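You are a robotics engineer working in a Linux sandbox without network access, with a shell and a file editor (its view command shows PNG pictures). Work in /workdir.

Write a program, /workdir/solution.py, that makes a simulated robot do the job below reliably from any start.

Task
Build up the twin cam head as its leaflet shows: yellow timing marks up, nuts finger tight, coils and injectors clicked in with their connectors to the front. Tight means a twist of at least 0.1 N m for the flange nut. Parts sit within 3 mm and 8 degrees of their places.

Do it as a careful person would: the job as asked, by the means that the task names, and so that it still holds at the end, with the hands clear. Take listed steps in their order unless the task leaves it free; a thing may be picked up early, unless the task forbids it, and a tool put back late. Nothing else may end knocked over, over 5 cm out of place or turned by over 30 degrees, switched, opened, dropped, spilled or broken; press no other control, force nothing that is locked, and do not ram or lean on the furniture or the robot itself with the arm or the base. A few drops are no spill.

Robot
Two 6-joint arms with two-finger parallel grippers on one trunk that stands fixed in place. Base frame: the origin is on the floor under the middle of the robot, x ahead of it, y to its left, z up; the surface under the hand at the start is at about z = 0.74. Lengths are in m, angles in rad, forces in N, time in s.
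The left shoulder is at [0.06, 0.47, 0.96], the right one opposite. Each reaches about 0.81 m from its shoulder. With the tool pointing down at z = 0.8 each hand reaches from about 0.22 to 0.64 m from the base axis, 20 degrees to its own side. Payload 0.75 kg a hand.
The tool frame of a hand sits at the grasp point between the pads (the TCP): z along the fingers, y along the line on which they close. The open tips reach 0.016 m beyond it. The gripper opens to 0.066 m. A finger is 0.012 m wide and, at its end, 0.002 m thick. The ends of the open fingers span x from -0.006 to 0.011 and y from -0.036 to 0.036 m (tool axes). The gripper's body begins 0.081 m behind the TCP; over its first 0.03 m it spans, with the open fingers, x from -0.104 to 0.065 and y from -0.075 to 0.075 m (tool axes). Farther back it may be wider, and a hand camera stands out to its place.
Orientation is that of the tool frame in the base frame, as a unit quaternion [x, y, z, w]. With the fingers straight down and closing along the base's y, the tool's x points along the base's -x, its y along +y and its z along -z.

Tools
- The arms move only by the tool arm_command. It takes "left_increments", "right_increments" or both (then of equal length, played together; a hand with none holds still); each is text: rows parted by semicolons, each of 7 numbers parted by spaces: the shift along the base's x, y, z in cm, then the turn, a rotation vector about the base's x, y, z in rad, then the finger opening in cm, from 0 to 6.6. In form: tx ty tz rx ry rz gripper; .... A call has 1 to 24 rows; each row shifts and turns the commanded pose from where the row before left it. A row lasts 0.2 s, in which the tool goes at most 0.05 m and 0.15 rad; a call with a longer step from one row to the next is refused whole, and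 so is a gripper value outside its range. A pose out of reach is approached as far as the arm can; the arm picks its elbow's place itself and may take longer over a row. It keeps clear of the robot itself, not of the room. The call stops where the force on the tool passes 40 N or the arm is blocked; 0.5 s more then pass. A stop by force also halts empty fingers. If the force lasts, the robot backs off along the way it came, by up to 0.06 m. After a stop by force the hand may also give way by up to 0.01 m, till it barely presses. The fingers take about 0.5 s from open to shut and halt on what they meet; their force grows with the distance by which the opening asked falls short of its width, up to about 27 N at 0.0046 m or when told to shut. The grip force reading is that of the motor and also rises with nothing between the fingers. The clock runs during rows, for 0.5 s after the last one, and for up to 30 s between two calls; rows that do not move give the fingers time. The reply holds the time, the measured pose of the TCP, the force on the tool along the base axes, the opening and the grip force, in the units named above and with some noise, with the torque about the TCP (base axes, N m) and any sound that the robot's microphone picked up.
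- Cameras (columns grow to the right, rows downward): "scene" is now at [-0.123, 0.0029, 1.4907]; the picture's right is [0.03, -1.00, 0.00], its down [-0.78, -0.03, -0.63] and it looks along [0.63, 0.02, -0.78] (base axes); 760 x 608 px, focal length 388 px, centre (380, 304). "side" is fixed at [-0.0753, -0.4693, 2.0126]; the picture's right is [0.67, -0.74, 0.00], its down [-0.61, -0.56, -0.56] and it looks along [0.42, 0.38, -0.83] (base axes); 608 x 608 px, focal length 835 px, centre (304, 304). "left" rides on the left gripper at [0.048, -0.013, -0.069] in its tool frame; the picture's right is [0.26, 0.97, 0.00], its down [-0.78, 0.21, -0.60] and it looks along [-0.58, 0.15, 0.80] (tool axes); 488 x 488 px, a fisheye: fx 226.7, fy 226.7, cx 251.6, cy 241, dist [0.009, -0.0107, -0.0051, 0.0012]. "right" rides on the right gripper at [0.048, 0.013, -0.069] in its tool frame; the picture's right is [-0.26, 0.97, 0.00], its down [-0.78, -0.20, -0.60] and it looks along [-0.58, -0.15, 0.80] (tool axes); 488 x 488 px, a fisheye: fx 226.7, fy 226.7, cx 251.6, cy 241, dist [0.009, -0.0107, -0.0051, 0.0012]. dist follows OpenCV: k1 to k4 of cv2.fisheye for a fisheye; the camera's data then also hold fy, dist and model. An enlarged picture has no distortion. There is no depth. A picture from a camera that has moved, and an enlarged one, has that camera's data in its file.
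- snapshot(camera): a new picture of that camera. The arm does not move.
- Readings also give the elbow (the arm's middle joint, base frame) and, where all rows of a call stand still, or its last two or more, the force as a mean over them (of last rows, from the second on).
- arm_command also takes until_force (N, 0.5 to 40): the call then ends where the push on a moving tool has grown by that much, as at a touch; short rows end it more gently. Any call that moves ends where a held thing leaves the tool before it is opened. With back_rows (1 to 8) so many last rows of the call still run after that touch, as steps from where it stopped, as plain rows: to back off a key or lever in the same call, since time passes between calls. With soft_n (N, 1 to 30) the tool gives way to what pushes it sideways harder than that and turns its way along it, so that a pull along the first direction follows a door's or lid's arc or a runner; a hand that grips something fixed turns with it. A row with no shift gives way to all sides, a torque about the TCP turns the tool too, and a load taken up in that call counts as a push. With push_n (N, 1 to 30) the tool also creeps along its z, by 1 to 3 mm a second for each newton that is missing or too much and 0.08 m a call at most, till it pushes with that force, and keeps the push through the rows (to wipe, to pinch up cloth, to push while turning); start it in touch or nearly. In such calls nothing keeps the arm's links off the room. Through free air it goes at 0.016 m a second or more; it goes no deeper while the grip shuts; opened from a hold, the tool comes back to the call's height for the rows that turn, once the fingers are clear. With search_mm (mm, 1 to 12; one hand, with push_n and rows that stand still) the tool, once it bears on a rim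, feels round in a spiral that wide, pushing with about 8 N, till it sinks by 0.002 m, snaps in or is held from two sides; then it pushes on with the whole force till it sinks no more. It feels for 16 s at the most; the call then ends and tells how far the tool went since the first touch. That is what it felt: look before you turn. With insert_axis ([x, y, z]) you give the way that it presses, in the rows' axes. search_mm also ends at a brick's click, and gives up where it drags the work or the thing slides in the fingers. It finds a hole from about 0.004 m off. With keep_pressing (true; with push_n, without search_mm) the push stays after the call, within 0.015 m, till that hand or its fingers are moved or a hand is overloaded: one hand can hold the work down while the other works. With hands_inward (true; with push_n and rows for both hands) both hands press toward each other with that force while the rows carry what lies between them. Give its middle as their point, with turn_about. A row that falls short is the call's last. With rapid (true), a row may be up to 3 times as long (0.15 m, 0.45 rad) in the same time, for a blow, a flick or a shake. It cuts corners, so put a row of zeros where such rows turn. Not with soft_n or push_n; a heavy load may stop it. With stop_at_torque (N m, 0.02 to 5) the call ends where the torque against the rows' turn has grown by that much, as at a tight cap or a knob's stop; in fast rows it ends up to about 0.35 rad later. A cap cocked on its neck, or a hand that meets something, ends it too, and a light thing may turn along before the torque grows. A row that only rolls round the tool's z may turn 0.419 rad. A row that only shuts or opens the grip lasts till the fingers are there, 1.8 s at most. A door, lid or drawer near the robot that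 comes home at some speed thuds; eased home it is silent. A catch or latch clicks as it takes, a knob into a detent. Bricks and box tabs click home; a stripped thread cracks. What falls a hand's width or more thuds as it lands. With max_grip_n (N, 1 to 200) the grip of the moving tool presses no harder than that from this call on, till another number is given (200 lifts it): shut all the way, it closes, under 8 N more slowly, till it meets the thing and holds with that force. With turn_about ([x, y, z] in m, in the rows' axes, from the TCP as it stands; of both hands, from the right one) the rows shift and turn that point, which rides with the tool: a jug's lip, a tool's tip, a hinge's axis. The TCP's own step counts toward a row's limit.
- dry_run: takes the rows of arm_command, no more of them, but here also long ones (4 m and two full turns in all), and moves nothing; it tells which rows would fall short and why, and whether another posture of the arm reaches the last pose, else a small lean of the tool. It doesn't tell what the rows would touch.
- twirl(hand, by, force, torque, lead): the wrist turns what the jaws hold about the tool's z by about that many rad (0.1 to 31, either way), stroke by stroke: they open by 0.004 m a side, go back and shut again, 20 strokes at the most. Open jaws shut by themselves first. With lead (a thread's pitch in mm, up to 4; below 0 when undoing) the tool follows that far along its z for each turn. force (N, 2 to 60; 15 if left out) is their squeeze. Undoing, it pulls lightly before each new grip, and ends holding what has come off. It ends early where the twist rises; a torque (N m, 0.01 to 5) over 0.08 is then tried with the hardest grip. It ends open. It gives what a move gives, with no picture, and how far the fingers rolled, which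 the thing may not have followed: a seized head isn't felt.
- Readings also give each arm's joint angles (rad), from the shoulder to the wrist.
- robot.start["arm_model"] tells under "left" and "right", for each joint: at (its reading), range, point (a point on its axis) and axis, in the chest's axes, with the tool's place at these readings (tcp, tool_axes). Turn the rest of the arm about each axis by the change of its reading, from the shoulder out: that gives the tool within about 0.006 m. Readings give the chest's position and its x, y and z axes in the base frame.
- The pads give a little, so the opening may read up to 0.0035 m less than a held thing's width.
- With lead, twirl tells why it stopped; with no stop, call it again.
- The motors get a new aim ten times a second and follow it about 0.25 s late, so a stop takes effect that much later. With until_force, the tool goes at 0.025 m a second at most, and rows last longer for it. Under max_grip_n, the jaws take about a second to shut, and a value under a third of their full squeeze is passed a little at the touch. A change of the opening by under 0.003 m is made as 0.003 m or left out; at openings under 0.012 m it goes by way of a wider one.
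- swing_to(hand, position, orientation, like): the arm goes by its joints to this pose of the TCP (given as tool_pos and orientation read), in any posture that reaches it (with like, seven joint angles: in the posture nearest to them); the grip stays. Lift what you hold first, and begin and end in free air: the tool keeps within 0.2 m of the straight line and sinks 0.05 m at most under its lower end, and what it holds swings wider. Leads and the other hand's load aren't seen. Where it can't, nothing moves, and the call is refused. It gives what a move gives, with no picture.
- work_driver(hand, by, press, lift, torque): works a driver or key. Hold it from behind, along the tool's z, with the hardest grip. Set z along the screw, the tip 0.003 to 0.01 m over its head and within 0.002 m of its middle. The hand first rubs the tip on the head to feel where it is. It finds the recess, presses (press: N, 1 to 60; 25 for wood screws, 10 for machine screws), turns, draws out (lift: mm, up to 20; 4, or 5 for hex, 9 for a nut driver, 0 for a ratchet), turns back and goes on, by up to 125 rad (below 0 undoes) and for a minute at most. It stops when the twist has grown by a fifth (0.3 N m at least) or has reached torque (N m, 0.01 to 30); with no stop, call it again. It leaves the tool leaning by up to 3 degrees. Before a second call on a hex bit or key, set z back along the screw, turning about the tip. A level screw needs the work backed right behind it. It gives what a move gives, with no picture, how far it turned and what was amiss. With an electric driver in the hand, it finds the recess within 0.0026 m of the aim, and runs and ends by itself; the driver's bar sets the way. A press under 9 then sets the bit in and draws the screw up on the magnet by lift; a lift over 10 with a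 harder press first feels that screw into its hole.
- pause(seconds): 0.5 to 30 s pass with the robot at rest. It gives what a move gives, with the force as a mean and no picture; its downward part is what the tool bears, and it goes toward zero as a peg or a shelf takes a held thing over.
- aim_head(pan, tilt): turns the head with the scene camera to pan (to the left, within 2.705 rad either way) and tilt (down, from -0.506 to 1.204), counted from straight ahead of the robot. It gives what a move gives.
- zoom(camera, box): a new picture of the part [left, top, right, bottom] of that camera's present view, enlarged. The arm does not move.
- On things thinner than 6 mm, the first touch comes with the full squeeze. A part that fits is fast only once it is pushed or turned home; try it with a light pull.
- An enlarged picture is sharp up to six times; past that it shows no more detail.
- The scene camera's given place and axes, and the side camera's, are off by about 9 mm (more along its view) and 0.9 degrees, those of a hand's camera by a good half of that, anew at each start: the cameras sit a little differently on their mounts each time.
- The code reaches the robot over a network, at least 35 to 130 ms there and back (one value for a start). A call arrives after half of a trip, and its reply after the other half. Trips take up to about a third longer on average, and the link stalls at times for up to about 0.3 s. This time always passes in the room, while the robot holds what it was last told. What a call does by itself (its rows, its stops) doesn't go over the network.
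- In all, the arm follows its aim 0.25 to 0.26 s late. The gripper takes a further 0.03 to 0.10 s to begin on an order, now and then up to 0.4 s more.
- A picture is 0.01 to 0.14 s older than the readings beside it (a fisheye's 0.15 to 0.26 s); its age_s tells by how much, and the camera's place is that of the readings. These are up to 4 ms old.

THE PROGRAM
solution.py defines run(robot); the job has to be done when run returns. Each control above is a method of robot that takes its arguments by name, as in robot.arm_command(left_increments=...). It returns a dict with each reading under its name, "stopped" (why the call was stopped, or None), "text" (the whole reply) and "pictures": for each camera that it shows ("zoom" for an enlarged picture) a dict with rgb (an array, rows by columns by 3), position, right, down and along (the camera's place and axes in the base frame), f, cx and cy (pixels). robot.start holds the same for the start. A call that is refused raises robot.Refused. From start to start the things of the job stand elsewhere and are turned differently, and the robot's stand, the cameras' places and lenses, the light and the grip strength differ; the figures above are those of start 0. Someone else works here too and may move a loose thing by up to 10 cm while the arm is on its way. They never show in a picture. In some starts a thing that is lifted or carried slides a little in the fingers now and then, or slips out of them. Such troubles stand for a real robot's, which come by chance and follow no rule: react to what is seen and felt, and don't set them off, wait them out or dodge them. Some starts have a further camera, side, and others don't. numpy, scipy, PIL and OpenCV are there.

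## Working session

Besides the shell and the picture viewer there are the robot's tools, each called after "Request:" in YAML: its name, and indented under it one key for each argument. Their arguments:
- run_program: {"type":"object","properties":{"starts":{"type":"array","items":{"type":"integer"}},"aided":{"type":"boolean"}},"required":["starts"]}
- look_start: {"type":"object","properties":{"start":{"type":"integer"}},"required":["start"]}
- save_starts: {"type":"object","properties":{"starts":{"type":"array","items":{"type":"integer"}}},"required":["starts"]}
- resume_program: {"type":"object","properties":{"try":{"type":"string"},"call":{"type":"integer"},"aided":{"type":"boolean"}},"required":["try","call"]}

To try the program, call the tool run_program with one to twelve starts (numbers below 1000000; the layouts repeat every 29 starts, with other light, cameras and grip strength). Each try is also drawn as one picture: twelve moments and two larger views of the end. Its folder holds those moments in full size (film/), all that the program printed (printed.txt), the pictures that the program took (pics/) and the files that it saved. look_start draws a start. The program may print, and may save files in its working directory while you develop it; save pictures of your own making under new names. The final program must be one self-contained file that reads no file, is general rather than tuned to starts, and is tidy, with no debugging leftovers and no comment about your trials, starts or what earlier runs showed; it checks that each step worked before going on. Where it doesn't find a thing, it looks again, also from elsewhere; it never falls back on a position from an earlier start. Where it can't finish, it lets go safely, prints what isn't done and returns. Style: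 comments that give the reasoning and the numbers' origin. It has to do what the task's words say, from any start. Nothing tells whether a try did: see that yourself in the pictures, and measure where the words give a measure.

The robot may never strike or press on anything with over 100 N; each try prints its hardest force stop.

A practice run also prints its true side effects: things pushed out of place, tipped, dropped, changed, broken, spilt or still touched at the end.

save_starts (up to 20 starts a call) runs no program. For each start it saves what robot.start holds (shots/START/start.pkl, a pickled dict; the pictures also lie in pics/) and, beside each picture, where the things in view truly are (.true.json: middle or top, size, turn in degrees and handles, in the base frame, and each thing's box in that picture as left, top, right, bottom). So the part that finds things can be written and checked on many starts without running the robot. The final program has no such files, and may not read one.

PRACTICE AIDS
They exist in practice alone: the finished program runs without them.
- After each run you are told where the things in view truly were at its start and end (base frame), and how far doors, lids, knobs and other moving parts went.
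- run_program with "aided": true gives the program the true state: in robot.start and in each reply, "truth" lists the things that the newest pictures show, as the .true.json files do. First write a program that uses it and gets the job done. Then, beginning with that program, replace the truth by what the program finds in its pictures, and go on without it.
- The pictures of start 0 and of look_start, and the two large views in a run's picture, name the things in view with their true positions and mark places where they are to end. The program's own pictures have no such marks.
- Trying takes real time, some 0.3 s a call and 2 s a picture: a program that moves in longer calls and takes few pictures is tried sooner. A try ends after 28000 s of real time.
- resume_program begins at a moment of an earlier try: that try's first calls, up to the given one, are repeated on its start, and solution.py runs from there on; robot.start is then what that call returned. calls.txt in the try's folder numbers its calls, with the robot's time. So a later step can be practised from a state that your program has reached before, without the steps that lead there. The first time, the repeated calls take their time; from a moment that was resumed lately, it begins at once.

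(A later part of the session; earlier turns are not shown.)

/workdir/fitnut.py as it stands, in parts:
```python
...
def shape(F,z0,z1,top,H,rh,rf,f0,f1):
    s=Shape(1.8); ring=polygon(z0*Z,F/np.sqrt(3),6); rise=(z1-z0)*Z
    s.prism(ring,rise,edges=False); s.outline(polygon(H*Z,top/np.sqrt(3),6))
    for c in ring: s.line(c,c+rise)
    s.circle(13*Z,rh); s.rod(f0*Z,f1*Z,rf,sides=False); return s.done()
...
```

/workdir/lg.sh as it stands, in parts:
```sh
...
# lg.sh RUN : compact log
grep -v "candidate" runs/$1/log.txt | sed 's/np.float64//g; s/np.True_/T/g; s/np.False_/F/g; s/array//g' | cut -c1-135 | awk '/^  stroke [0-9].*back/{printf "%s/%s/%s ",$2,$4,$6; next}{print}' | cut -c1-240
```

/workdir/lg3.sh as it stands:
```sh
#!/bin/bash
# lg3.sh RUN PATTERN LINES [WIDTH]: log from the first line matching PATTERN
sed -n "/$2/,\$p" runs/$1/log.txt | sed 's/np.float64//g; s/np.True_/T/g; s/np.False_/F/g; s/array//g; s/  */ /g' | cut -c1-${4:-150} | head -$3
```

View /workdir/tmp/a.jpg

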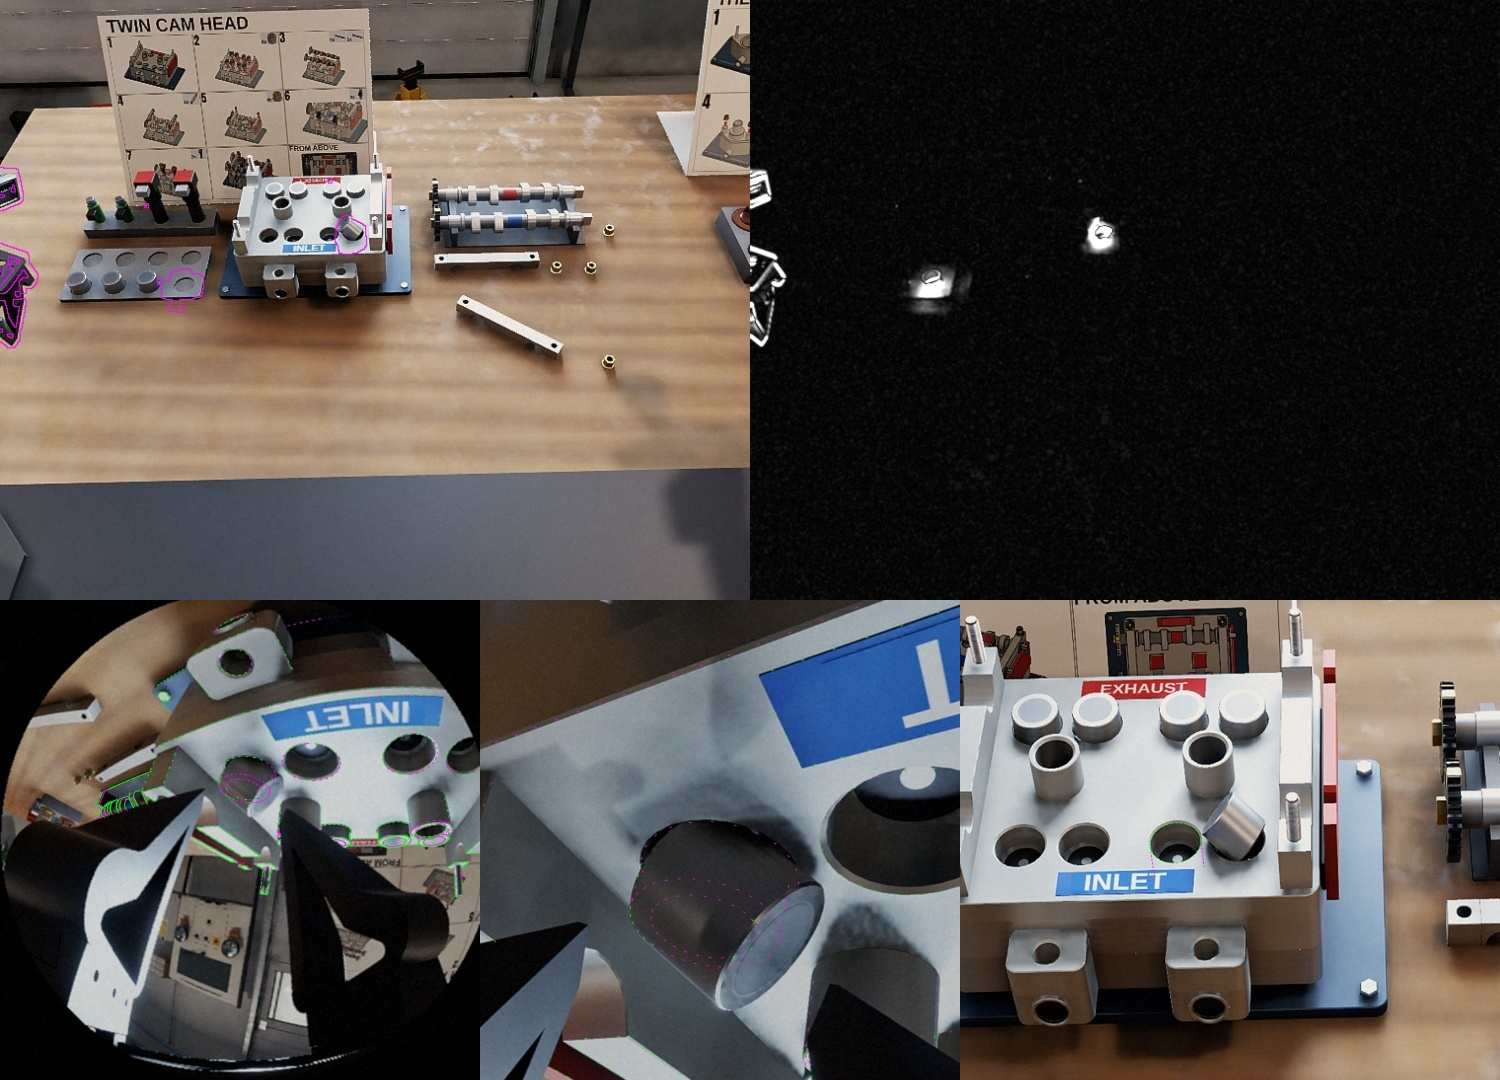

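```bash
cd /workdir && ./lg3.sh 055_start34 "checkpoint s10" 175 190 | grep -v "guess [0-9]" | grep -v "go miss\|down \[" | head -130
```

```text
== checkpoint s10 call 577
===== fit_bridge [ -0. 95. 110.] attempt 0 t 922.4 call 577
 [v087] change p50 1.8 p99 33.8 p99.9 117.6 share 0.0142
 [v088] spot bridge 0.93 [ 0.14 0.14 0.02 -0.04 -0.02 -0.03]
 grasp bridge left merit -0.54 tool [ 0.72 0. -0.69] [-17.22 0. 10.88]
 grasp bridge right merit 0.84 tool [ 0. 0. -1.] [0. 0. 6.]
 [v089] look bridge marks 0.76 part 0.72 0.72 [-0.23 -0.06 -0.07 -0.06 -0. -0.12] hand [-0.22 -0.13 0.58 -0.17 0.17 -0.01]
 at [-0.39 -0.78 0.14 -0.57 0.6 0.04]
 grip 17.7 [-0.18 -0.87 0.14 -0.62 0.54 0.14] 24.5
 lifted [ 0.63 -0.24 24.72 -0.54 0.58 0.07] [ 0.6 0.6 -4.8] t 945.3 call 590
 put down bridge 21 [340. 0. 740.] lean 0 tool [-0. 0.01 -1. ]
 [v090] look bridge marks 0.63 part 0.79 0.79 [ 0.36 -0.13 0.36 -0.07 0.37 0.12] hand [ 0.04 0.06 -0.24 0.03 -0.07 -0.01]
 lower [ 1.5 2.21 6.51 0.79 -0.57 -0.11] -1.9
 lower [ 1.7 3. 3.01 0.7 -0.52 -0.09] 2.0
 lower [ 2.76 4.43 0.16 0.7 -0.59 -0.13] 0.8
 lower [ 3.76 6.2 -0.32 1.2 -0.89 -0.13] 0.9
 [v091] spot bridge 0.83 [-0.37 -1. -0.03 -0.02 0. 0.24]
 grasp bridge left merit 0.95 tool [ 0.17 0. -0.98] [1.58 0. 8.28]
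 grasp bridge left merit 0.95 tool [ 0.17 0. -0.98] [1.58 0. 8.28]
 [v092] look bridge marks 0.67 part 0.98 0.98 [-0.06 0.35 -0.19 0.11 -0.06 -0.15] hand [-0.02 0.02 0.9 -0.13 0.26 -0.02]
 at [-0.18 -0.82 -0.71 0.95 0.53 -0.01]
 grip 17.7 [ 0. -0.81 -0.72 1. 0.47 0.07] 24.8
 lifted [ 0.87 -1.86 24.33 0.72 0.28 0.07] [ 0.4 -0.5 -6. ] t 988.3 call 614
 [v093] look bridge marks 0.77 part 0.85 0.85 [0.27 0.12 0.91 1.21 0.37 0.11] hand [-0.02 0. 0.01 -0. -0.01 0. ]
 poised [-0.51 0.07 2.37 -0.51 0.6 2.8 ]
 ENTER True [ 0.73 -0.19 -26.57 -0.67 -1.45 0.05] call 629
 [v094] look bridge marks 0.77 part 0.98 0.98 [ 0.62 -0.49 0.09 -0.28 -0.25 0.02] hand [ 0. -0.05 0. 0.01 0.01 -0. ]
 SEATED? bridge [ 0.62 -0.5 0.09 -0.28 -0.25 0.02]
== checkpoint s11 call 634
===== fit_nut [ 70. -95. 135.] attempt 0 t 1018.9 call 634
 [v095] change p50 1.9 p99 39.3 p99.9 115.0 share 0.0153
 [v096] spot nut 0.60 [-0.4 0.09 -0.01 -0.01 -0. -3.19]
 strokes ((0.5659929104841387), 54) 45.0
 grasp nut left merit -1.04 tool [ 0.81 0. -0.59] [4.28 0. 7.74]
 grasp nut right merit 0.92 tool [ 0. 0. -1.] [0. 0. 5.5]
 [v097] look nut marks 0.87 part 0.30 0.37 [ 5.52 2.02 -0.01 0.01 -0.03 1. ] hand [-0.07 0.09 0.14 -0.03 0.05 -0.04]
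TROUBLE the nut is not where it was ('v098', ([ 544., -217., 756.]), [(([ 553., -219., 746.]), 0, -112.0), (([ 501., -219., 746.]), 0, -52.0)])
===== fit_nut [ 70. -95. 135.] attempt 1 t 1030.1 call 642
 [v099] change p50 1.8 p99 5.2 p99.9 7.0 share 0.0001
 guess nut 0.67 0.67 1 False [ 538.43 -218.1 756.29] lean 0
 [v100] patch [624.24 77.49 750. ] 17
 guess nut 0.38 0.25 0 False [516.95 60.52 856.3 ] lean 0
 guess nut 0.44 0.33 0 False [529. 61.74 844.3 ] lean 0
 guess nut 0.39 0.27 0 False [537.7 80.18 831.51] lean 100
 guess nut 0.42 0.22 0 False [528.44 76.6 837.58] lean 100
 guess nut 0.48 0.43 0 False [536.92 60.51 834.2 ] lean 180
 guess nut 0.29 0.24 0 False [534.98 74.77 838.2 ] lean 180
 guess nut 0.45 0.31 0 True [532.31 65.79 833.62] lean 44
 guess nut 0.53 0.39 0 True [529.01 61.46 855.17] lean 45
 guess nut 0.40 0.38 0 True [540.8 75.41 834.9 ] lean 140
 guess nut 0.58 0.28 0 False [ 583.46 -281.83 778.3 ] lean 0
 guess nut 0.42 0.17 0 False [ 617.38 -281.53 778.3 ] lean 0
 guess nut 0.53 0.34 0 False [ 613.54 -283.26 766.3 ] lean 0
 guess nut 0.52 0.23 0 False [ 582.57 -292.54 763.46] lean 100
 guess nut 0.38 0.17 0 False [ 583.5 -276.35 765.48] lean 100
 guess nut 0.57 0.31 0 True [ 598.55 -275.71 770.79] lean 97
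 guess nut 0.59 0.25 0 False [ 584.18 -279.98 778.2 ] lean 180
 guess nut 0.44 0.22 0 False [ 582.62 -281.35 766.2 ] lean 180
 guess nut 0.54 0.30 0 False [ 616.96 -281.73 766.2 ] lean 180
 guess nut 0.42 0.18 0 True [ 579.49 -282.36 771.5 ] lean 31
 guess nut 0.50 0.23 0 True [ 585.79 -273.65 773.9 ] lean 68
 guess nut 0.63 0.28 0 True [ 616.17 -282.98 772.93] lean 140
 FOUND nut 0.57 False [ 538.43 -218.1 756.29] z [-0. 0. 1.] ('v101', ([ 544., -217., 756.]), [(([ 553., -219., 746.]), 0, -112.0), (([ 501., -219., 746.]), 0, -52.0)])
 strokes ((0.5659929104841387), 54) 45.0
 grasp nut left merit -1.04 tool [ 0.81 0. -0.59] [4.28 0. 7.74]
 grasp nut right merit 0.92 tool [ 0. 0. -1.] [0. 0. 5.5]
 [v102] look nut marks 0.87 part 0.37 0.40 [ 5.76 1.66 -1.19 -0.03 -0.57 -0.97] hand [-0.1 0.07 0.43 -0.01 0.21 -0.04]
TROUBLE the nut is not where it was ('v103', ([ 550., -217., 755.]), [(([ 553., -219., 746.]), 0, -112.0), (([ 501., -219., 746.]), 0, -52.0)])
===== fit_nut [ 70. -95. 135.] attempt 2 t 1057.0 call 656
 [v104] change p50 1.8 p99 5.3 p99.9 8.4 share 0.0001
 guess nut 0.60 0.60 2 False [ 539.4 -218.4 755.1] lean 1
 [v105] patch [624.24 77.49 750. ] 17
 guess nut 0.35 0.25 0 False [525.81 60.67 856.3 ] lean 0
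 guess nut 0.44 0.39 0 False [535.12 62.24 838.3 ] lean 0
 guess nut 0.35 0.24 0 False [537.37 80.26 831.51] lean 100
 guess nut 0.38 0.30 0 False [531.8 68.42 835.48] lean 100
 guess nut 0.43 0.37 0 False [535. 60.34 836.2 ] lean 180
 guess nut 0.42 0.41 0 False [534.38 64.2 838.2 ] lean 180
 guess nut 0.40 0.27 0 True [532.32 66.81 833.47] lean 45
 guess nut 0.41 0.30 0 True [526.05 61.35 854.46] lean 61
 guess nut 0.56 0.56 0 True [545.56 68.37 837.22] lean 125
 [v106] patch [720.76 694.03 750. ] 20
 guess nut 0.11 0.04 0 False [719.92 663.64 746.3 ] lean 0
 guess nut 0.29 0.27 0 True [724.85 729.91 749.24] lean 38
 guess nut 0.19 0.08 0 False [726.41 667.53 747.48] lean 100
 guess nut 0.27 0.24 0 True [719.29 726.05 752.6 ] lean 73
 guess nut 0.29 0.28 0 False [724.45 699.67 746.2 ] lean 180
 guess nut 0.22 0.15 0 True [728.18 726.19 747.8 ] lean 148
 guess nut 0.61 0.54 0 True [731.19 704.18 751.26] lean 34
 guess nut 0.20 0.08 0 True [718.38 662.06 749.67] lean 70
 guess nut 0.48 0.32 0 True [732.48 708.04 749.29] lean 146
 guess nut 0.56 0.26 0 False [ 583.69 -281.25 778.3 ] lean 0
 guess nut 0.52 0.35 0 False [ 607.79 -285.2 766.3 ] lean 0
 guess nut 0.54 0.27 0 False [ 603.22 -282.69 778.3 ] lean 0
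 guess nut 0.55 0.24 0 False [ 582.33 -292.37 763.45] lean 100
 guess nut 0.58 0.30 0 False [ 584.2 -281.7 765.47] lean 100
 guess nut 0.61 0.33 0 True [ 597.41 -276.04 770.49] lean 97
 guess nut 0.57 0.24 0 False [ 584.49 -279.82 778.2 ] lean 180
 guess nut 0.56 0.44 0 False [ 598.03 -284.92 766.2 ] lean 180
 guess nut 0.51 0.28 0 False [ 617.5 -280.9 766.2] lean 180
 guess nut 0.49 0.25 0 True [ 620.5 -282.56 769.55] lean 30
 guess nut 0.48 0.19 0 True [ 581.27 -283.05 772.04] lean 65
 guess nut 0.66 0.28 0 True [ 616.08 -282.93 772.93] lean 140
 FOUND nut 0.56 True [545.56 68.37 837.22] z [-0.8 -0.15 -0.58] ('v107', ([549., 70., 837.]), [(([ 380., -121., 746.]), 0, -146.0), (([ 553., -219., 746.]), 0, -112.0)])
 strokes ((0.5659929104841387), 54) 45.0
 grasp nut left merit -1.03 tool [ 0.81 0. -0.59] [4.28 0. 7.74]
 grasp nut right merit -1.02 tool [ 0. 0. -1.] [0. 0. 5.5]
TROUBLE no hand can get at the nut ('v108', ([549., 70., 837.]), [(([ 380., -121., 746.]), 0, -146.0), (([ 553., -219., 746.]), 0, -112.0)])
===== fit_nut [ 70. -95. 135.] attempt 3 t 1075.9 call 667
 [v109] change p50 1.8 p99 5.2 p99.9 7.3 share 0.0001
 guess nut 0.57 0.57 1 True [546.08 68.5 837.12] lean 126
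 [v110] patch [624.24 77.49 750. ] 17
 guess nut 0.33 0.23 0 False [525.57 60.73 856.3 ] lean 0
 guess nut 0.34 0.24 1 False [532.88 74.64 838.3 ] lean 0
 guess nut 0.36 0.26 0 False [538.5 80.51 831.59] lean 100
 guess nut 0.36 0.26 0 False [529.95 68.28 837.47] lean 100
 guess nut 0.40 0.35 1 False [536.85 60.4 834.2 ] lean 180
 guess nut 0.35 0.34 1 False [534.71 64.3 838.2 ] lean 180
 guess nut 0.40 0.24 0 True [531.69 61.81 834.47] lean 44
 guess nut 0.48 0.36 0 True [526.24 61.37 854.4 ] lean 62
 guess nut 0.42 0.42 1 True [543.01 69.23 838.14] lean 116
 guess nut 0.33 0.21 0 False [488.39 167.78 808.3 ] lean 0
 guess nut 0.48 0.31 0 True [488.6 82.86 807.8 ] lean 28
 guess nut 0.41 0.34 0 False [516.35 137.35 828.3 ] lean 0
 guess nut 0.57 0.36 0 True [517.05 138.37 826.64] lean 122
 guess nut 0.47 0.24 0 False [528.61 98.56 847.37] lean 100
 guess nut 0.48 0.23 0 False [529.37 99.12 841.58] lean 100
 guess nut 0.30 0.18 0 False [488.36 168.01 808.2 ] lean 180
 guess nut 0.32 0.20 0 False [487.02 84.36 808.2 ] lean 180
 guess nut 0.44 0.27 0 False [513.77 126.04 828.2 ] lean 180
```

```bash
cd /workdir && grep -n "found nut\|spot nut\|FOUND\|not found\|TROUBLE\|LOST\|=====" runs/055_start34/log.txt | sed 's/np.float64//g; s/array//g; s/  */ /g' | cut -c1-200 | head -50
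```

```text
7:found nut [ 501.28 -219.9 740. -0. -0. -16.36]
8:found nut [ 553.45 -219.67 740. -0. -0. -16.41]
9:found nut [ 409.9 -129.08 740. -0. -0. 16.68]
10:found nut [ 507.37 -339.96 740. -0. -0. -2.39]
20:===== fit_tappet [ 45. -62. 71.] attempt 0 t 57.8 call 39
42:===== fit_tappet [ 45. -26. 71.] attempt 0 t 104.7 call 71
64:===== fit_tappet [45. 26. 71.] attempt 0 t 164.2 call 110
103:===== fit_tappet [45. 62. 71.] attempt 0 t 231.8 call 155
130:===== fit_tappet [-45. -62. 71.] attempt 0 t 282.7 call 187
167:===== fit_tappet [-45. -26. 71.] attempt 0 t 355.0 call 237
189:===== fit_tappet [-45. 26. 71.] attempt 0 t 409.3 call 272
217:===== fit_tappet [-45. 62. 71.] attempt 0 t 461.5 call 307
244:===== fit_camshaft [-45. -0. 110.] attempt 0 t 510.2 call 339
254: LOST camshaft [ 433.51 -120.62 805.53 1.75 5.03 0.6 ] stopped in row 7 (right hand): the held thing left the tool; the commanded pose is now the measured one None t 542.2
255:TROUBLE the camshaft slipped out of the fingers ('v038', ([ 439., -118., 771.]), [(([ 465., -152., 761.]), 6, -96.0), (([ 683., -180., 773.]), 0, -90.0)])
256:===== fit_camshaft [-45. -0. 110.] attempt 1 t 542.2 call 354
261: [v040] FOUND camshaft 0.81 True [ 457.73 -156.31 771.2 ] z [ 0.05 -0.09 0.99] ('v041', ([ 463., -156., 771.]), [(([ 466., -152., 761.]), 6, -96.0), (([ 683., -180., 773.]), 0, -90.0)])
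304:===== fit_camshaft [ 45. 0. 110.] attempt 0 t 645.3 call 411
314: FOUND bridge 0.80 False [422.46 -64.87 749. ] z [-0. -0. 1.] ('v053', ([427., -64., 749.]), [(([427., -64., 749.]), 0, -10.0), (([ 530., -110., 749.]), 0, -1.0)])
318: [v056] FOUND bridge 0.85 True [ 525.54 -112.28 748.86] z [0. 0.01 1. ] ('v057', ([ 530., -111., 749.]), [(([ 530., -110., 749.]), 0, -1.0), (([427., -64., 749.]), 0, -10.0)])
319: [v058] spot nut 0.69 [-0.75 0.25 -0.01 -0. -0.01 -2.59]
320: [v059] spot nut 0.25 [-0.13 -2.24 0. 0. 0. 0. ]
333: FOUND nut 0.68 False [ 538.57 -218.16 756.3 ] z [-0. 0. 1.] ('v063', ([ 544., -217., 756.]), [(([ 553., -219., 746.]), 0, -112.0), (([ 501., -219., 746.]), 0, -52.0)])
390:===== fit_bridge [ 0. -95. 110.] attempt 0 t 809.1 call 505
397: [v075] FOUND bridge 0.93 False [ 503.34 -113.19 749. ] z [-0. 0. 1.] ('v076', ([ 508., -112., 749.]), [(([ 508., -111., 749.]), 0, 13.0), (([427., -64., 749.]), 0, -10.0)])
409:TROUBLE the left arm does not reach [595. 28. 898.] ('v080', ([596., 31., 901.]), [(([594., 31., 902.]), 1, 90.0), (([ 508., -111., 749.]), 0, 13.0)])
410:===== fit_bridge [ 0. -95. 110.] attempt 1 t 844.6 call 531
411:TROUBLE the left arm does not reach [595. 28. 902.] ('v081', ([596., 31., 901.]), [(([594., 31., 902.]), 1, 90.0), (([ 508., -111., 749.]), 0, 13.0)])
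412:===== fit_bridge [ 0. -95. 110.] attempt 2 t 844.6 call 532
446:===== fit_bridge [ -0. 95. 110.] attempt 0 t 922.4 call 577
487:===== fit_nut [ 70. -95. 135.] attempt 0 t 1018.9 call 634
489: [v096] spot nut 0.60 [-0.4 0.09 -0.01 -0.01 -0. -3.19]
496:TROUBLE the nut is not where it was ('v098', ([ 544., -217., 756.]), [(([ 553., -219., 746.]), 0, -112.0), (([ 501., -219., 746.]), 0, -52.0)])
497:===== fit_nut [ 70. -95. 135.] attempt 1 t 1030.1 call 642
522: FOUND nut 0.57 False [ 538.43 -218.1 756.29] z [-0. 0. 1.] ('v101', ([ 544., -217., 756.]), [(([ 553., -219., 746.]), 0, -112.0), (([ 501., -219., 746.]), 0, -52.0)])
529:TROUBLE the nut is not where it was ('v103', ([ 550., -217., 755.]), [(([ 553., -219., 746.]), 0, -112.0), (([ 501., -219., 746.]), 0, -52.0)])
530:===== fit_nut [ 70. -95. 135.] attempt 2 t 1057.0 call 656
565: FOUND nut 0.56 True [545.56 68.37 837.22] z [-0.8 -0.15 -0.58] ('v107', ([549., 70., 837.]), [(([ 380., -121., 746.]), 0, -146.0), (([ 553., -219., 746.]), 0, -112.0)])
569:TROUBLE no hand can get at the nut ('v108', ([549., 70., 837.]), [(([ 380., -121., 746.]), 0, -146.0), (([ 553., -219., 746.]), 0, -112.0)])
570:===== fit_nut [ 70. -95. 135.] attempt 3 t 1075.9 call 667
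595: FOUND nut 0.48 True [546.08 68.5 837.12] z [-0.8 -0.1 -0.59] ('v111', ([549., 70., 837.]), [(([ 380., -121., 746.]), 0, -146.0), (([ 553., -219., 746.]), 0, -112.0)])
599:TROUBLE no hand can get at the nut ('v112', ([549., 70., 837.]), [(([ 380., -121., 746.]), 0, -146.0), (([ 553., -219., 746.]), 0, -112.0)])
600:===== fit_nut [ 70. -95. 135.] attempt 4 t 1098.7 call 677
646: FOUND nut 0.62 True [731.94 709.74 750.51] z [0.44 0.35 0.83] ('v117', ([730., 713., 751.]), [(([ 380., -121., 746.]), 0, -146.0), (([ 553., -219., 746.]), 0, -112.0)])
654:TROUBLE the nut is not where it was ('v119', ([730., 713., 751.]), [(([ 380., -121., 746.]), 0, -146.0), (([ 553., -219., 746.]), 0, -112.0)])
655:===== fit_nut [ 70. -95. 135.] attempt 5 t 1146.8 call 695
700: FOUND nut 0.53 True [449.6 601.95 750.25] z [-0.47 0.83 0.3 ] ('v123', ([448., 603., 750.]), [(([ 380., -121., 746.]), 0, -146.0), (([ 501., -219., 746.]), 0, -52.0)])
708:TROUBLE the nut is not where it was ('v125', ([448., 603., 750.]), [(([ 380., -121., 746.]), 0, -146.0), (([ 501., -219., 746.]), 0, -52.0)])
709:===== fit_nut [ 70. -95. 135.] attempt 6 t 1186.5 call 711
764: FOUND nut 0.48 True [732.87 703.57 750.1 ] z [0.44 0.35 0.83] ('v129', ([731., 707., 750.]), [(([ 380., -121., 746.]), 0, -146.0), (([ 553., -219., 746.]), 0, -112.0)])
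```

```bash
cd /workdir && sed -n '304,334p;398,413p' runs/055_start34/log.txt | sed 's/np.float64//g; s/array//g; s/  */ /g' | cut -c1-150; cd runs/055_start34; ls v05*.jpg v06[0-3]*; python3 -c "
import cv2,numpy as np,glob
g=lambda p:cv2.imread(glob.glob(p)[0])
r=lambda x,w:cv2.resize(x,(w,int(x.shape[0]*w/x.shape[1])))
a=g('v060*'); b=g('v059*'); c=g('v096*')
cv2.imwrite('/workdir/tmp/a.jpg',np.vstack([r(a,1400),np.hstack([r(b,700),r(c,700)])]))"
```

```text
===== fit_camshaft [ 45. 0. 110.] attempt 0 t 645.3 call 411
 [v048] change p50 2.1 p99 103.0 p99.9 179.2 share 0.0576
 [v049] spot bridge 0.15 [-8.91 3.27 -0.06 -0.01 -0.01 1.27]
 [v050] change p50 2.1 p99 103.2 p99.9 179.5 share 0.0575
 guess bridge 0.56 0.56 0 True [431.22 -66.35 754.82] lean 73
 patch [ 513.45 -137.85 750. ] 189
 guess bridge 0.79 0.79 0 False [ 511.48 -111.24 765. ] lean 0
 [v051] guess bridge 0.80 0.80 0 False [422.46 -64.87 749. ] lean 0
 [v052] guess bridge 0.62 0.62 0 True [ 505.97 -109.4 771.17] lean 15
 guess bridge 0.53 0.53 0 True [393.26 -60.87 788.02] lean 17
 FOUND bridge 0.80 False [422.46 -64.87 749. ] z [-0. -0. 1.] ('v053', ([427., -64., 749.]), [(([427., -64., 749.]), 0, -10.0), (([ 530., -110., 749.]
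 [v054] spot bridge 0.17 [ 4.72 1.01 0.01 -0.05 0.02 6.49]
 [v055] change p50 2.1 p99 103.2 p99.9 179.8 share 0.0576
 guess bridge 0.85 0.85 0 True [ 525.54 -112.28 748.86] lean 0
 [v056] FOUND bridge 0.85 True [ 525.54 -112.28 748.86] z [0. 0.01 1. ] ('v057', ([ 530., -111., 749.]), [(([ 530., -110., 749.]), 0, -1.0), (([427., 
 [v058] spot nut 0.69 [-0.75 0.25 -0.01 -0. -0.01 -2.59]
 [v059] spot nut 0.25 [-0.13 -2.24 0. 0. 0. 0. ]
 [v060] change p50 2.1 p99 103.1 p99.9 179.3 share 0.0576
 guess nut 0.19 0.19 0 False [ 404.92 -131.71 746.5 ] lean 0
 patch [ 512.7 -137.03 750. ] 190
 guess nut 0.66 0.66 0 False [ 375.61 -121.47 746.3 ] lean 0
 [v061] guess nut 0.68 0.68 0 False [ 538.57 -218.16 756.3 ] lean 0
 [v062] guess nut 0.41 0.41 0 False [593.89 -90.39 779.08] lean 100
 guess nut 0.56 0.56 0 False [533.05 9.03 855.6 ] lean 100
 guess nut 0.46 0.46 0 False [ 373.26 -120.96 746.2 ] lean 180
 guess nut 0.49 0.49 0 False [524.1 10.3 858.2] lean 180
 guess nut 0.26 0.26 0 True [ 405.44 -134.51 765.56] lean 29
 guess nut 0.40 0.40 0 True [526.39 9.49 862.24] lean 64
 guess nut 0.45 0.45 0 True [529. 9.17 860.91] lean 140
 FOUND nut 0.68 False [ 538.57 -218.16 756.3 ] z [-0. 0. 1.] ('v063', ([ 544., -217., 756.]), [(([ 553., -219., 746.]), 0, -112.0), (([ 501., -219., 7
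 grasp camshaft left merit -1.08 tool [ 0.64 0. -0.77] [ 4.5 2. -5.36]
 [v077] spot bridge 0.84 [-0.01 -0.03 -0.03 -0.01 0.01 -0.01]
 grasp bridge left merit 0.80 tool [ 0.47 0. -0.88] [-16.47 0. 9.88]
 grasp bridge left merit 0.06 tool [ 0.64 0. -0.77] [ 3.06 0. 10.57]
 guess 0 0.69
 guess 1 0.80
 [v078] look bridge marks None part 0.74 0.74 [ 2.64 0.83 -1.38 1.12 0.07 0.06] hand [0. 0. 0. 0. 0. 0.]
 at [-0.24 0.44 0.15 0.02 -0.28 -0.5 ]
 grip 17.7 [-0.35 0.21 0.38 -0.06 -0.49 -0.79] 24.8
 lifted [-0.84 2.03 24.84 0.55 -0.17 -0.57] [ 7.9 -7.6 -5.1] t 834.9 call 526
 guess 0 0.81
 [v079] look bridge marks 0.74 part 0.81 0.81 [-0.06 -0.14 0.35 -1.21 -0.64 -0.68] hand [-0. 0.01 0. -0. 0. -0. ]
TROUBLE the left arm does not reach [595. 28. 898.] ('v080', ([596., 31., 901.]), [(([594., 31., 902.]), 1, 90.0), (([ 508., -111., 749.]), 0, 13.0)])
===== fit_bridge [ 0. -95. 110.] attempt 1 t 844.6 call 531
TROUBLE the left arm does not reach [595. 28. 902.] ('v081', ([596., 31., 901.]), [(([594., 31., 902.]), 1, 90.0), (([ 508., -111., 749.]), 0, 13.0)])
===== fit_bridge [ 0. -95. 110.] attempt 2 t 844.6 call 532
 put down bridge 43 [370. 340. 740.] lean 0 tool [ 0.54 0.34 -0.77]
v050_change.jpg
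v051_find_bridge.jpg
v052_find_bridge.jpg
v053_trouble.jpg
v054_spot_bridge.jpg
v055_change.jpg
v056_find_bridge.jpg
v057_trouble.jpg
v058_spot_nut.jpg
v059_spot_nut.jpg
v060_change.jpg
v061_find_nut.jpg
v062_find_nut.jpg
v063_trouble.jpg
```

View /workdir/tmp/a.jpg

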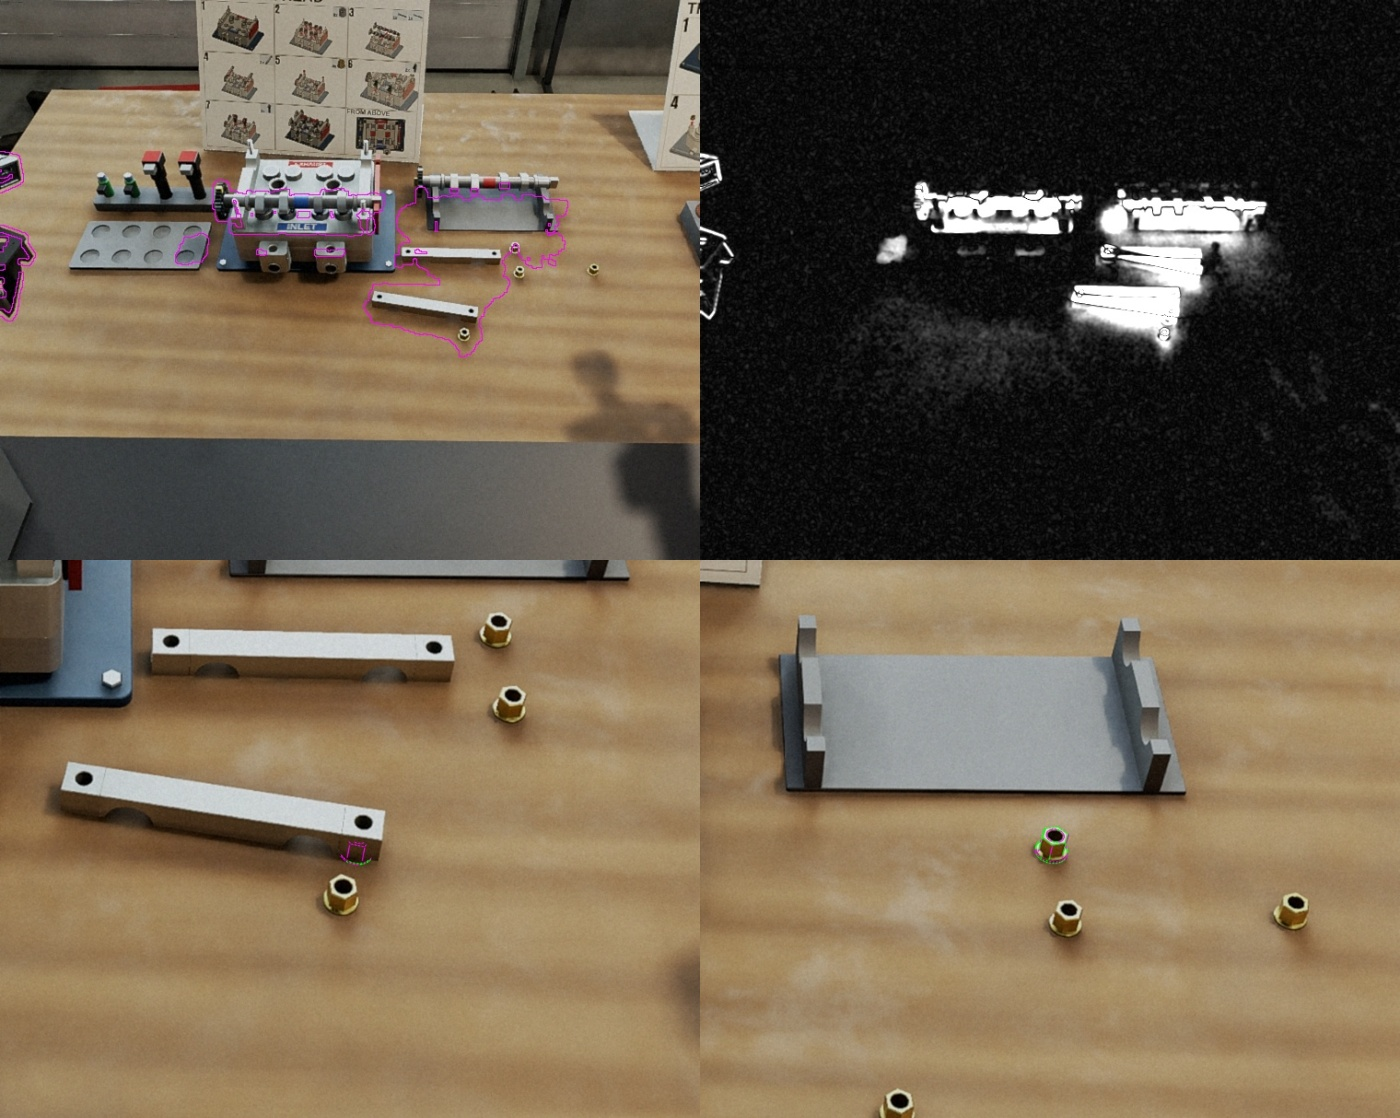

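```bash
cd /workdir && n=$(grep -n "not in its seat" runs/055_start42/log.txt | head -1 | cut -d: -f1); sed -n "$((n-32)),$((n+16))p" runs/055_start42/log.txt | sed 's/np.float64//g; s/array//g; s/  */ /g' | cut -c1-170 | grep -v "guess [0-9]"; echo; for s in 6 40; do grep -B7 "does not reach" runs/055_start$s/log.txt | sed 's/np.float64//g; s/array//g; s/  */ /g' | cut -c1-150| grep -v "guess [0-9]"; done
```

```text
 lifted [ 1.94 1.65 25.57 0.47 -0.59 -0.44] [-0.3 0.1 -5. ] t 708.3 call 420
 put down bridge 21 [340. 0. 740.] lean 0 tool [ 0.01 -0.01 -1. ]
 [v052] look bridge marks None part 0.86 0.86 [ 0.85 -0.19 0.07 -0.09 0.15 -0.25] hand [0. 0. 0. 0. 0. 0.]
 lower [-0.23 -1.23 2.51 -1.05 0.21 -0.09] 1.5
 lower [ 0.2 -0.38 0.84 -0.95 0.16 -0. ] 2.9
 lower [ 0.42 0.15 0.33 -0.82 0.1 -0. ] 4.2
 [v053] spot bridge 0.91 [-1.11 0.03 -0.05 -0.03 -0.02 -0.07]
 grasp bridge left merit 0.95 tool [ 0.17 0. -0.98] [1.58 0. 8.28]
 grasp bridge left merit 0.54 tool [ 0.72 0. -0.69] [-7.22 0. 10.88]
 [v054] look bridge marks None part 0.81 0.81 [ 0.27 0.29 -0.52 0.03 -0.06 0.01] hand [0. 0. 0. 0. 0. 0.]
 at [ 0.1 0.12 0.52 0.53 -0.12 -0.25]
 grip 17.7 [ 0.1 0.12 0.52 0.53 -0.12 -0.25] 23.6
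 lifted [ 0.32 1.01 23.91 1.26 -0.22 -0.41] [ 2. -8.1 -6. ] t 748.8 call 442
 [v055] look bridge marks 0.72 part 0.76 0.76 [ 0.14 -0.25 0.25 -0.17 -0.46 -0.28] hand [ 0.01 -0. -0.01 0. 0.01 -0. ]
 go miss [-0.09 1.23 -1.85 0.37 0.21 -0.07]
 poised [0.21 0.49 2.69 0.21 0.29 1.16]
 down [ 0.23 -0.13 -0.66 0.24 -0.9 -2.02] 0.0
 down [ 0.22 -0.41 -3.51 0.23 -1.21 -4.61] 0.0
 down [ 0.29 0.06 -7.1 0.29 -0.62 -7.94] 0.3
 down [ 0.35 0.15 -10.23 0.35 -0.48 -10.74] -0.1
 down [ 0.69 -0.33 -15.21 0.7 -0.84 -15.91] 0.3
 down [ 0.29 -0.24 -18.53 0.29 -0.8 -19.32] -0.1
 down [ 0.17 0.32 -24.59 0.18 -0.38 -24.88] -1.0
 down [ 0.21 0.05 -26.18 0.22 -0.53 -26.37] 0.9
 ENTER True [ 0.02 -0.08 -26.27 0.16 0.08 -0.24] call 458
 [v056] look bridge marks 0.71 part 0.64 0.64 [-2.83 -1.64 2.63 -0.02 1.16 0.59] hand [ 0.05 -0.02 -0.03 0.01 -0. -0.01]
 SEATED? bridge [-2.81 -1.68 2.63 -0.03 1.16 0.59]
TROUBLE the bridge is not in its seat ('v057', ([592., 28., 862.]), [(([595., 29., 859.]), 0, -90.0), (([ 547., -146., 749.]), 0, -1.0)])
===== fit_bridge [ 0. -95. 110.] attempt 1 t 780.5 call 464
 [v058] change p50 0.9 p99 30.9 p99.9 107.4 share 0.0135
 guess bridge 0.68 0.68 1 True [595.69 40.03 858.25] lean 92
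 [v059] patch [707.14 59.1 750. ] 134
 guess bridge 0.61 0.61 0 False [578.03 39.24 867. ] lean 90
 guess bridge 0.64 0.64 1 False [589.96 39.45 867. ] lean 0
 guess bridge 0.72 0.72 1 True [584.74 39.35 870.9 ] lean 2
 [v060] guess bridge 0.70 0.70 0 True [503.38 36.88 895.25] lean 45
 [v061] patch [ 450.91 -144.72 750. ] 100
 guess bridge 0.70 0.35 0 False [ 538.13 -135.64 765. ] lean 0
 guess bridge 0.50 0.24 0 True [ 550.02 -135.96 777.15] lean 29
 guess bridge 0.55 0.26 0 True [ 527.93 -132.61 775.86] lean 18
 guess bridge 0.48 0.20 0 True [ 522.47 -137.11 800.69] lean 95
 patch [737.06 236.86 750. ] 26
 guess bridge 0.43 0.23 0 True [550.97 220.1 866.41] lean 14
 guess bridge 0.23 0.10 0 False [529.57 220.53 869. ] lean 180

 righting tappet left 351 tool [ 0.13 0.71 -0.69] lean 180
 [v012] look tappet marks 0.71 part 0.53 0.51 [ 9.71 -2.12 -2.4 -1.86 3.26 0.05] hand [ 0.08 -0.21 0.08 -0.03 -0.08 -0.14]
 grasp tappet left merit -1.00 tool [ 0.17 0. -0.98] [ 1.58 0. 15.28]
 grasp tappet right merit -1.01 tool [ 0. 0. -1.] [ 0. 0. 12.]
 righting tappet left 344 tool [ 0.56 -0.42 -0.72] lean 176
TROUBLE the left arm does not reach [603. 349. 865.] ('v013', ([592., 363., 753.]), [(([590., 351., 759.]), 180, -175.0), (([580., 378., 755.]), 0, -8
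--
 grasp nut left merit 0.67 tool [ 0.81 0. -0.59] [4.28 0. 7.74]
 [v130] look nut marks 0.63 part 0.52 0.52 [ 10.59 5.38 -0.22 2.95 -4.08 -45.04] hand [ 0.32 0.03 0.11 -0.03 0.03 0.08]
 grasp nut left merit -1.03 tool [ 0.81 0. -0.59] [4.28 0. 7.74]
 grasp nut right merit -1.02 tool [ 0. 0. -1.] [0. 0. 5.5]
 righting nut left 81 tool [ 0.83 -0.01 -0.56] lean 130
TROUBLE the left arm does not reach [521. 18. 887.] ('v131', ([515., 28., 860.]), [(([335., 7., 746.]), 0, -120.0), (([ 508., -203., 746.]), 0, -100.0
 grasp coil left merit 0.91 tool [ 0.42 0. -0.91] [ 3.63 0. -12.31]
 grasp coil left merit 0.81 tool [ 0.71 0. -0.71] [ 2.83 0. -11.17]
 [v154] look coil marks 0.69 part 0.87 0.83 [-1.06 -0.08 0.05 0.07 -0.46 1.63] hand [-0.03 -0.49 -0.14 0.05 -0.03 0.05]
 at [ 0.52 0.26 -0.17 0.22 -0.24 -0.06]
 grip 29.7 [ 0.64 0.44 -0.3 -0.06 -0.34 -0.14] 24.2
 lifted [-0.93 1.12 17.93 0.24 0.37 0.15] [ 1.6 -0.1 -7. ] t 2319.2 call 1247
TROUBLE the left arm does not reach [557. 299. 892.] ('v155', ([651., 394., 814.]), [])
```

```bash
cd /workdir && f() { sed 's/np.float64//g; s/array//g; s/  */ /g' | cut -c1-170 | grep -v "guess [0-9]"; }; n=$(grep -n "nut is not where" runs/055_start6/log.txt | head -1 | cut -d: -f1); sed -n "$((n-42)),$((n+8))p" runs/055_start6/log.txt | f; echo; n=$(grep -n "coil slipped" runs/055_start40/log.txt | head -1 | cut -d: -f1); sed -n "$((n-2)),$((n+22))p" runs/055_start40/log.txt | f
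```

```text
 go miss [ 0.42 1.15 0.42 0.27 -0.09 0.18]
 poised [0.02 0.14 2.36 0.03 1.17 2.49]
 down [ 0.44 -0.2 -2.45 0.45 0.82 -1.78] 0.6
 down [ 0.22 -0.74 -6.17 0.22 -0.08 -5.23] -0.4
 down [ 0.16 -0.97 -10.58 0.17 0.06 -9.42] -0.4
 down [ -0. -1.14 -14.2 0. -0.1 -12.79] -0.9
 down [ 0.35 -1.38 -17.83 0.35 -0.14 -15.85] 0.0
 down [ 0.7 -1.57 -21.08 0.7 -0.23 -18.64] 0.9
 down [ 0.57 -1.13 -23.87 0.56 0.03 -21.28] 1.8
 down [ 0.65 -1.3 -26.96 0.63 0.16 -24.02] 2.5
 down [ 0.79 -1.35 -27.02 0.78 0.15 -24.34] 1.0
 ENTER True [ 0.56 -0.49 -25.68 -0.54 -1.09 0.61] call 681
 [v109] look bridge marks 0.75 part 0.94 0.94 [ 0.69 -0.45 -0.04 0.03 -0.29 -0.08] hand [ 0.02 -0.03 0. -0. 0.01 -0. ]
 SEATED? bridge [ 0.68 -0.46 -0.04 0.02 -0.3 -0.08]
== checkpoint s11 call 686
===== fit_nut [ 70. -95. 135.] attempt 0 t 1174.8 call 686
 [v110] change p50 1.3 p99 45.6 p99.9 121.8 share 0.0159
 [v111] spot nut 0.69 [-0.78 0.45 -0.01 0. -0.01 2.79]
 [v112] spot nut 0.61 [-0.48 0.15 -0. 0. -0. -0.56]
 strokes ((0.6224601851530103), 56) 45.0
 grasp nut left merit -1.04 tool [ 0.81 0. -0.59] [4.28 0. 7.74]
 grasp nut right merit 0.95 tool [ 0. 0. -1.] [0. 0. 5.5]
 [v113] look nut marks 0.66 part 0.65 0.58 [ 0.22 0.64 -0.07 0.02 0.05 -3.55] hand [-0.38 -0.01 0.27 -0.05 -0. -0.03]
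 at [-0.32 -0.17 -0.09 -0.23 -0.19 -0.44]
 grip 12.2 [-0.17 -0.43 -0.12 -0.31 -0.23 -0.31] 33.3
 lifted [-0.01 -0.51 24.66 -0.31 -0.29 -0.35] [ 0.6 -0.2 -5.3] t 1196.4 call 701
 put down nut 2 [340. 0. 739.8] lean 0 tool [ 0. -0.01 -1. ]
 [v114] look nut marks None part 0.69 0.65 [ 0.08 -0.18 0.41 -0.02 0.11 0.03] hand [0. 0. 0. 0. 0. 0.]
 lower [-0.6 -1.76 2.92 -0.13 0.11 -0.13] 2.1
 lower [-0.85 -1.6 1.43 -0.53 0.32 -0.09] 4.8
 lower [-0.85 -1.6 1.43 -0.53 0.32 -0.09] 4.7
 [v115] spot nut 0.75 [-0.45 -0.37 -0.01 -0.02 -0.01 -0.35]
 grasp nut left merit 0.59 tool [ 0.81 0. -0.59] [4.28 0. 7.74]
 grasp nut left merit 0.59 tool [ 0.81 0. -0.59] [4.28 0. 7.74]
 [v116] look nut marks 0.77 part 0.00 0.00 [ 0. 0. 0. -0. 0. -0.] hand [ 0.03 -0.06 0.19 -0.03 0.05 0. ]
TROUBLE the nut is not where it was ('v117', ([334., 5., 746.]), [(([418., -32., 746.]), 0, -121.0), (([ 508., -203., 746.]), 0, -100.0)])
===== fit_nut [ 70. -95. 135.] attempt 1 t 1221.5 call 718
 [v118] change p50 1.5 p99 9.5 p99.9 44.4 share 0.0040
 guess nut 0.00 0.00 1 False [338.7 -1.97 746.29] lean 0
 [v119] patch [405.27 -40.51 750. ] 34
 guess nut 0.72 0.72 0 False [421.87 -41.02 746.3 ] lean 0
 [v120] guess nut 0.71 0.71 0 False [421.87 -41. 746.3 ] lean 0
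 guess nut 0.51 0.51 0 True [411.02 -38.18 747.7 ] lean 89
 guess nut 0.46 0.46 0 False [418.88 -39.07 747.49] lean 100

 lifted [-0.84 0.04 18.91 -0.34 -0.05 -0.52] [ 0.3 -1.2 -7.1] t 2245.6 call 1204
 LOST coil [610.87 332.31 892.11 -0.34 0.54 0.31] stopped in row 6 (left hand): the held thing left the tool; the commanded pose is now the measured one None t 2247.8
TROUBLE the coil slipped out of the fingers ('v145', ([589., 346., 793.]), [])
===== click_in [ 0. -44. 151.] attempt 1 t 2247.8 call 1206
 [v146] change p50 1.7 p99 9.7 p99.9 154.1 share 0.0072
 guess coil 0.16 0.14 0 False [606.44 335.99 793.24] lean 1
 patch [664.01 313.85 750. ] 20
 guess coil 0.29 0.29 0 False [681.73 367.44 774.48] lean 88
 guess coil 0.40 0.40 0 False [712.62 385.79 777.19] lean 88
 guess coil 0.38 0.38 0 True [683.49 372.16 801.85] lean 91
 guess coil 0.44 0.44 0 True [681.52 372.52 772.25] lean 106
 guess coil 0.76 0.76 0 True [698.01 379.22 799.27] lean 46
 [v147] guess coil 0.61 0.56 0 True [651.54 366.79 778.83] lean 126
 guess coil 0.73 0.73 0 True [690. 375.89 805.86] lean 30
 FOUND coil 0.76 True [698.01 379.22 799.27] z [0.7 0.17 0.69] ('v148', ([684., 394., 799.]), [])
 grasp coil left merit -1.02 tool [ 0.42 0. -0.91] [ 3.63 0. -12.31]
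 righting coil left 258 tool [ 0.2 0.05 -0.98] lean 46
 [v149] look coil marks 0.89 part 0.78 0.78 [-5.87 -1.97 -0.36 1.09 -3.09 0.47] hand [ 0.01 -0.01 -0.02 0. 0.01 0. ]
 at [-0.34 -0.07 0.73 -0.37 -0.53 -0.48]
 grip 22.3 [ 0.15 0.25 0.54 -0.2 -0.82 -0.23] 24.5
 lifted [-2.2 0.03 20.1 -0.19 -0.19 -0.24] [ 1.7 -1.8 -6.7] t 2276.7 call 1220
 put down coil 20 [670.95 370.75 855.18] lean 0 tool [ 0.56 -0.64 -0.52]
```

```bash
cd /workdir && f() { sed 's/np.float64//g; s/array//g; s/  */ /g' | cut -c1-170 | grep -v "guess [0-9]"; }; n=$(grep -n "does not reach \[521" runs/055_start6/log.txt | head -1 | cut -d: -f1); sed -n "$((n-48)),$((n))p" runs/055_start6/log.txt | f | awk '!/guess nut 0\.[0-4]/'; echo; n=$(grep -n "does not reach" runs/055_start40/log.txt | head -1 | cut -d: -f1); sed -n "$((n-14)),$((n+8))p" runs/055_start40/log.txt | f; grep -h "spot nut" runs/055_*/log.txt | awk '{print $4}' | sort | uniq -c | tr '\n' ' '
```

```text
 guess nut -0.05 -0.05 0 True [ 403.15 -264.68 749.55] lean 30
 guess nut -0.05 -0.05 0 True [ 400.78 -261.12 750.08] lean 65
 guess nut -0.05 -0.05 0 True [ 405.52 -262.31 748.93] lean 140
 patch [639.8 22.37 750. ] 35
 guess nut 0.51 0.37 0 True [514.29 11.62 864.31] lean 88
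 guess nut 0.51 0.41 0 True [522.84 22.45 876.62] lean 87
 guess nut 0.60 0.60 0 True [512.51 22.54 867.14] lean 135
 [v128] patch [636.49 90.42 750. ] 16
 guess nut 0.52 0.38 0 True [535.35 80.05 835.43] lean 135
 guess nut 0.56 0.56 1 False [338.01 2.63 746.3 ] lean 0
 guess nut 0.55 0.55 1 False [339.09 2.55 746.3 ] lean 0
 guess nut 0.71 0.71 1 False [334.98 -1.38 747.48] lean 100
 guess nut 0.66 0.66 1 True [330.14 -1.69 748.19] lean 125
 guess nut 0.51 0.51 1 True [337.81 0.36 749.54] lean 26
 guess nut 0.66 0.66 1 True [333.23 -3.69 750.21] lean 64
 guess nut 0.54 0.54 1 True [333.81 -0.55 748.95] lean 140
 FOUND nut 0.60 True [512.51 22.54 867.14] z [-0.71 -0.01 -0.71] ('v129', ([507., 32., 867.]), [(([335., 7., 746.]), 0, -120.0), (([ 508., -203., 746.]), 0, -100.0)])
 grasp nut left merit 0.67 tool [ 0.81 0. -0.59] [4.28 0. 7.74]
 grasp nut left merit 0.67 tool [ 0.81 0. -0.59] [4.28 0. 7.74]
 [v130] look nut marks 0.63 part 0.52 0.52 [ 10.59 5.38 -0.22 2.95 -4.08 -45.04] hand [ 0.32 0.03 0.11 -0.03 0.03 0.08]
 grasp nut left merit -1.03 tool [ 0.81 0. -0.59] [4.28 0. 7.74]
 grasp nut right merit -1.02 tool [ 0. 0. -1.] [0. 0. 5.5]
 righting nut left 81 tool [ 0.83 -0.01 -0.56] lean 130
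TROUBLE the left arm does not reach [521. 18. 887.] ('v131', ([515., 28., 860.]), [(([335., 7., 746.]), 0, -120.0), (([ 508., -203., 746.]), 0, -100.0)])

 down [ 0.04 -0.19 -3.48] 0.9
 down [ 0.06 -0.14 -6.87] 2.4
 down [-0.22 -0.08 -9.01] 0.8
 ENTER True [-0.7 0.34 -9.01 -0.21 -0.12 0.2 ] call 1231
 [v151] change p50 1.7 p99 5.5 p99.9 136.7 share 0.0055
 guess coil 0.75 0.75 0 False [667.34 377.81 796.13] lean 0
 [v152] FOUND coil 0.75 False [667.34 377.81 796.13] z [0. 0. 1.] ('v153', ([653., 392., 796.]), [])
 grasp coil left merit 0.91 tool [ 0.42 0. -0.91] [ 3.63 0. -12.31]
 grasp coil left merit 0.81 tool [ 0.71 0. -0.71] [ 2.83 0. -11.17]
 [v154] look coil marks 0.69 part 0.87 0.83 [-1.06 -0.08 0.05 0.07 -0.46 1.63] hand [-0.03 -0.49 -0.14 0.05 -0.03 0.05]
 at [ 0.52 0.26 -0.17 0.22 -0.24 -0.06]
 grip 29.7 [ 0.64 0.44 -0.3 -0.06 -0.34 -0.14] 24.2
 lifted [-0.93 1.12 17.93 0.24 0.37 0.15] [ 1.6 -0.1 -7. ] t 2319.2 call 1247
TROUBLE the left arm does not reach [557. 299. 892.] ('v155', ([651., 394., 814.]), [])
===== click_in [ 0. -44. 151.] attempt 2 t 2319.2 call 1248
 put down coil 8 [670.95 370.75 855.18] lean 0 tool [ 0.67 0.24 -0.7 ]
 [v156] look coil marks 0.9 part 0.77 0.77 [ 0.28 0.11 -0.2 -0.36 -0.12 -0.51] hand [ 0.05 -0.01 -0.04 0. 0.02 0.01]
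 go miss [-0.01 -0.51 -1.22 -0.14 -0.4 0.28]
 poised [-0.28 -0.48 1.25]
 down [-1.03 -0.12 -5.57] 1.2
 down [ -0.72 0.35 -10.7 ] 2.0
      1 0.25       1 0.53       1 0.59       2 0.60       1 0.61       2 0.62       1 0.64       6 0.65       5 0.66       6 0.67       6 0.68       7 0.69       3 0.70       4 0.71      10 0.72       6 0.73       4 0.74       5 0.75       7 0.76       8 0.77       2 0.78       3 0.79       1 0.80       1 0.83       1 0.84 
```

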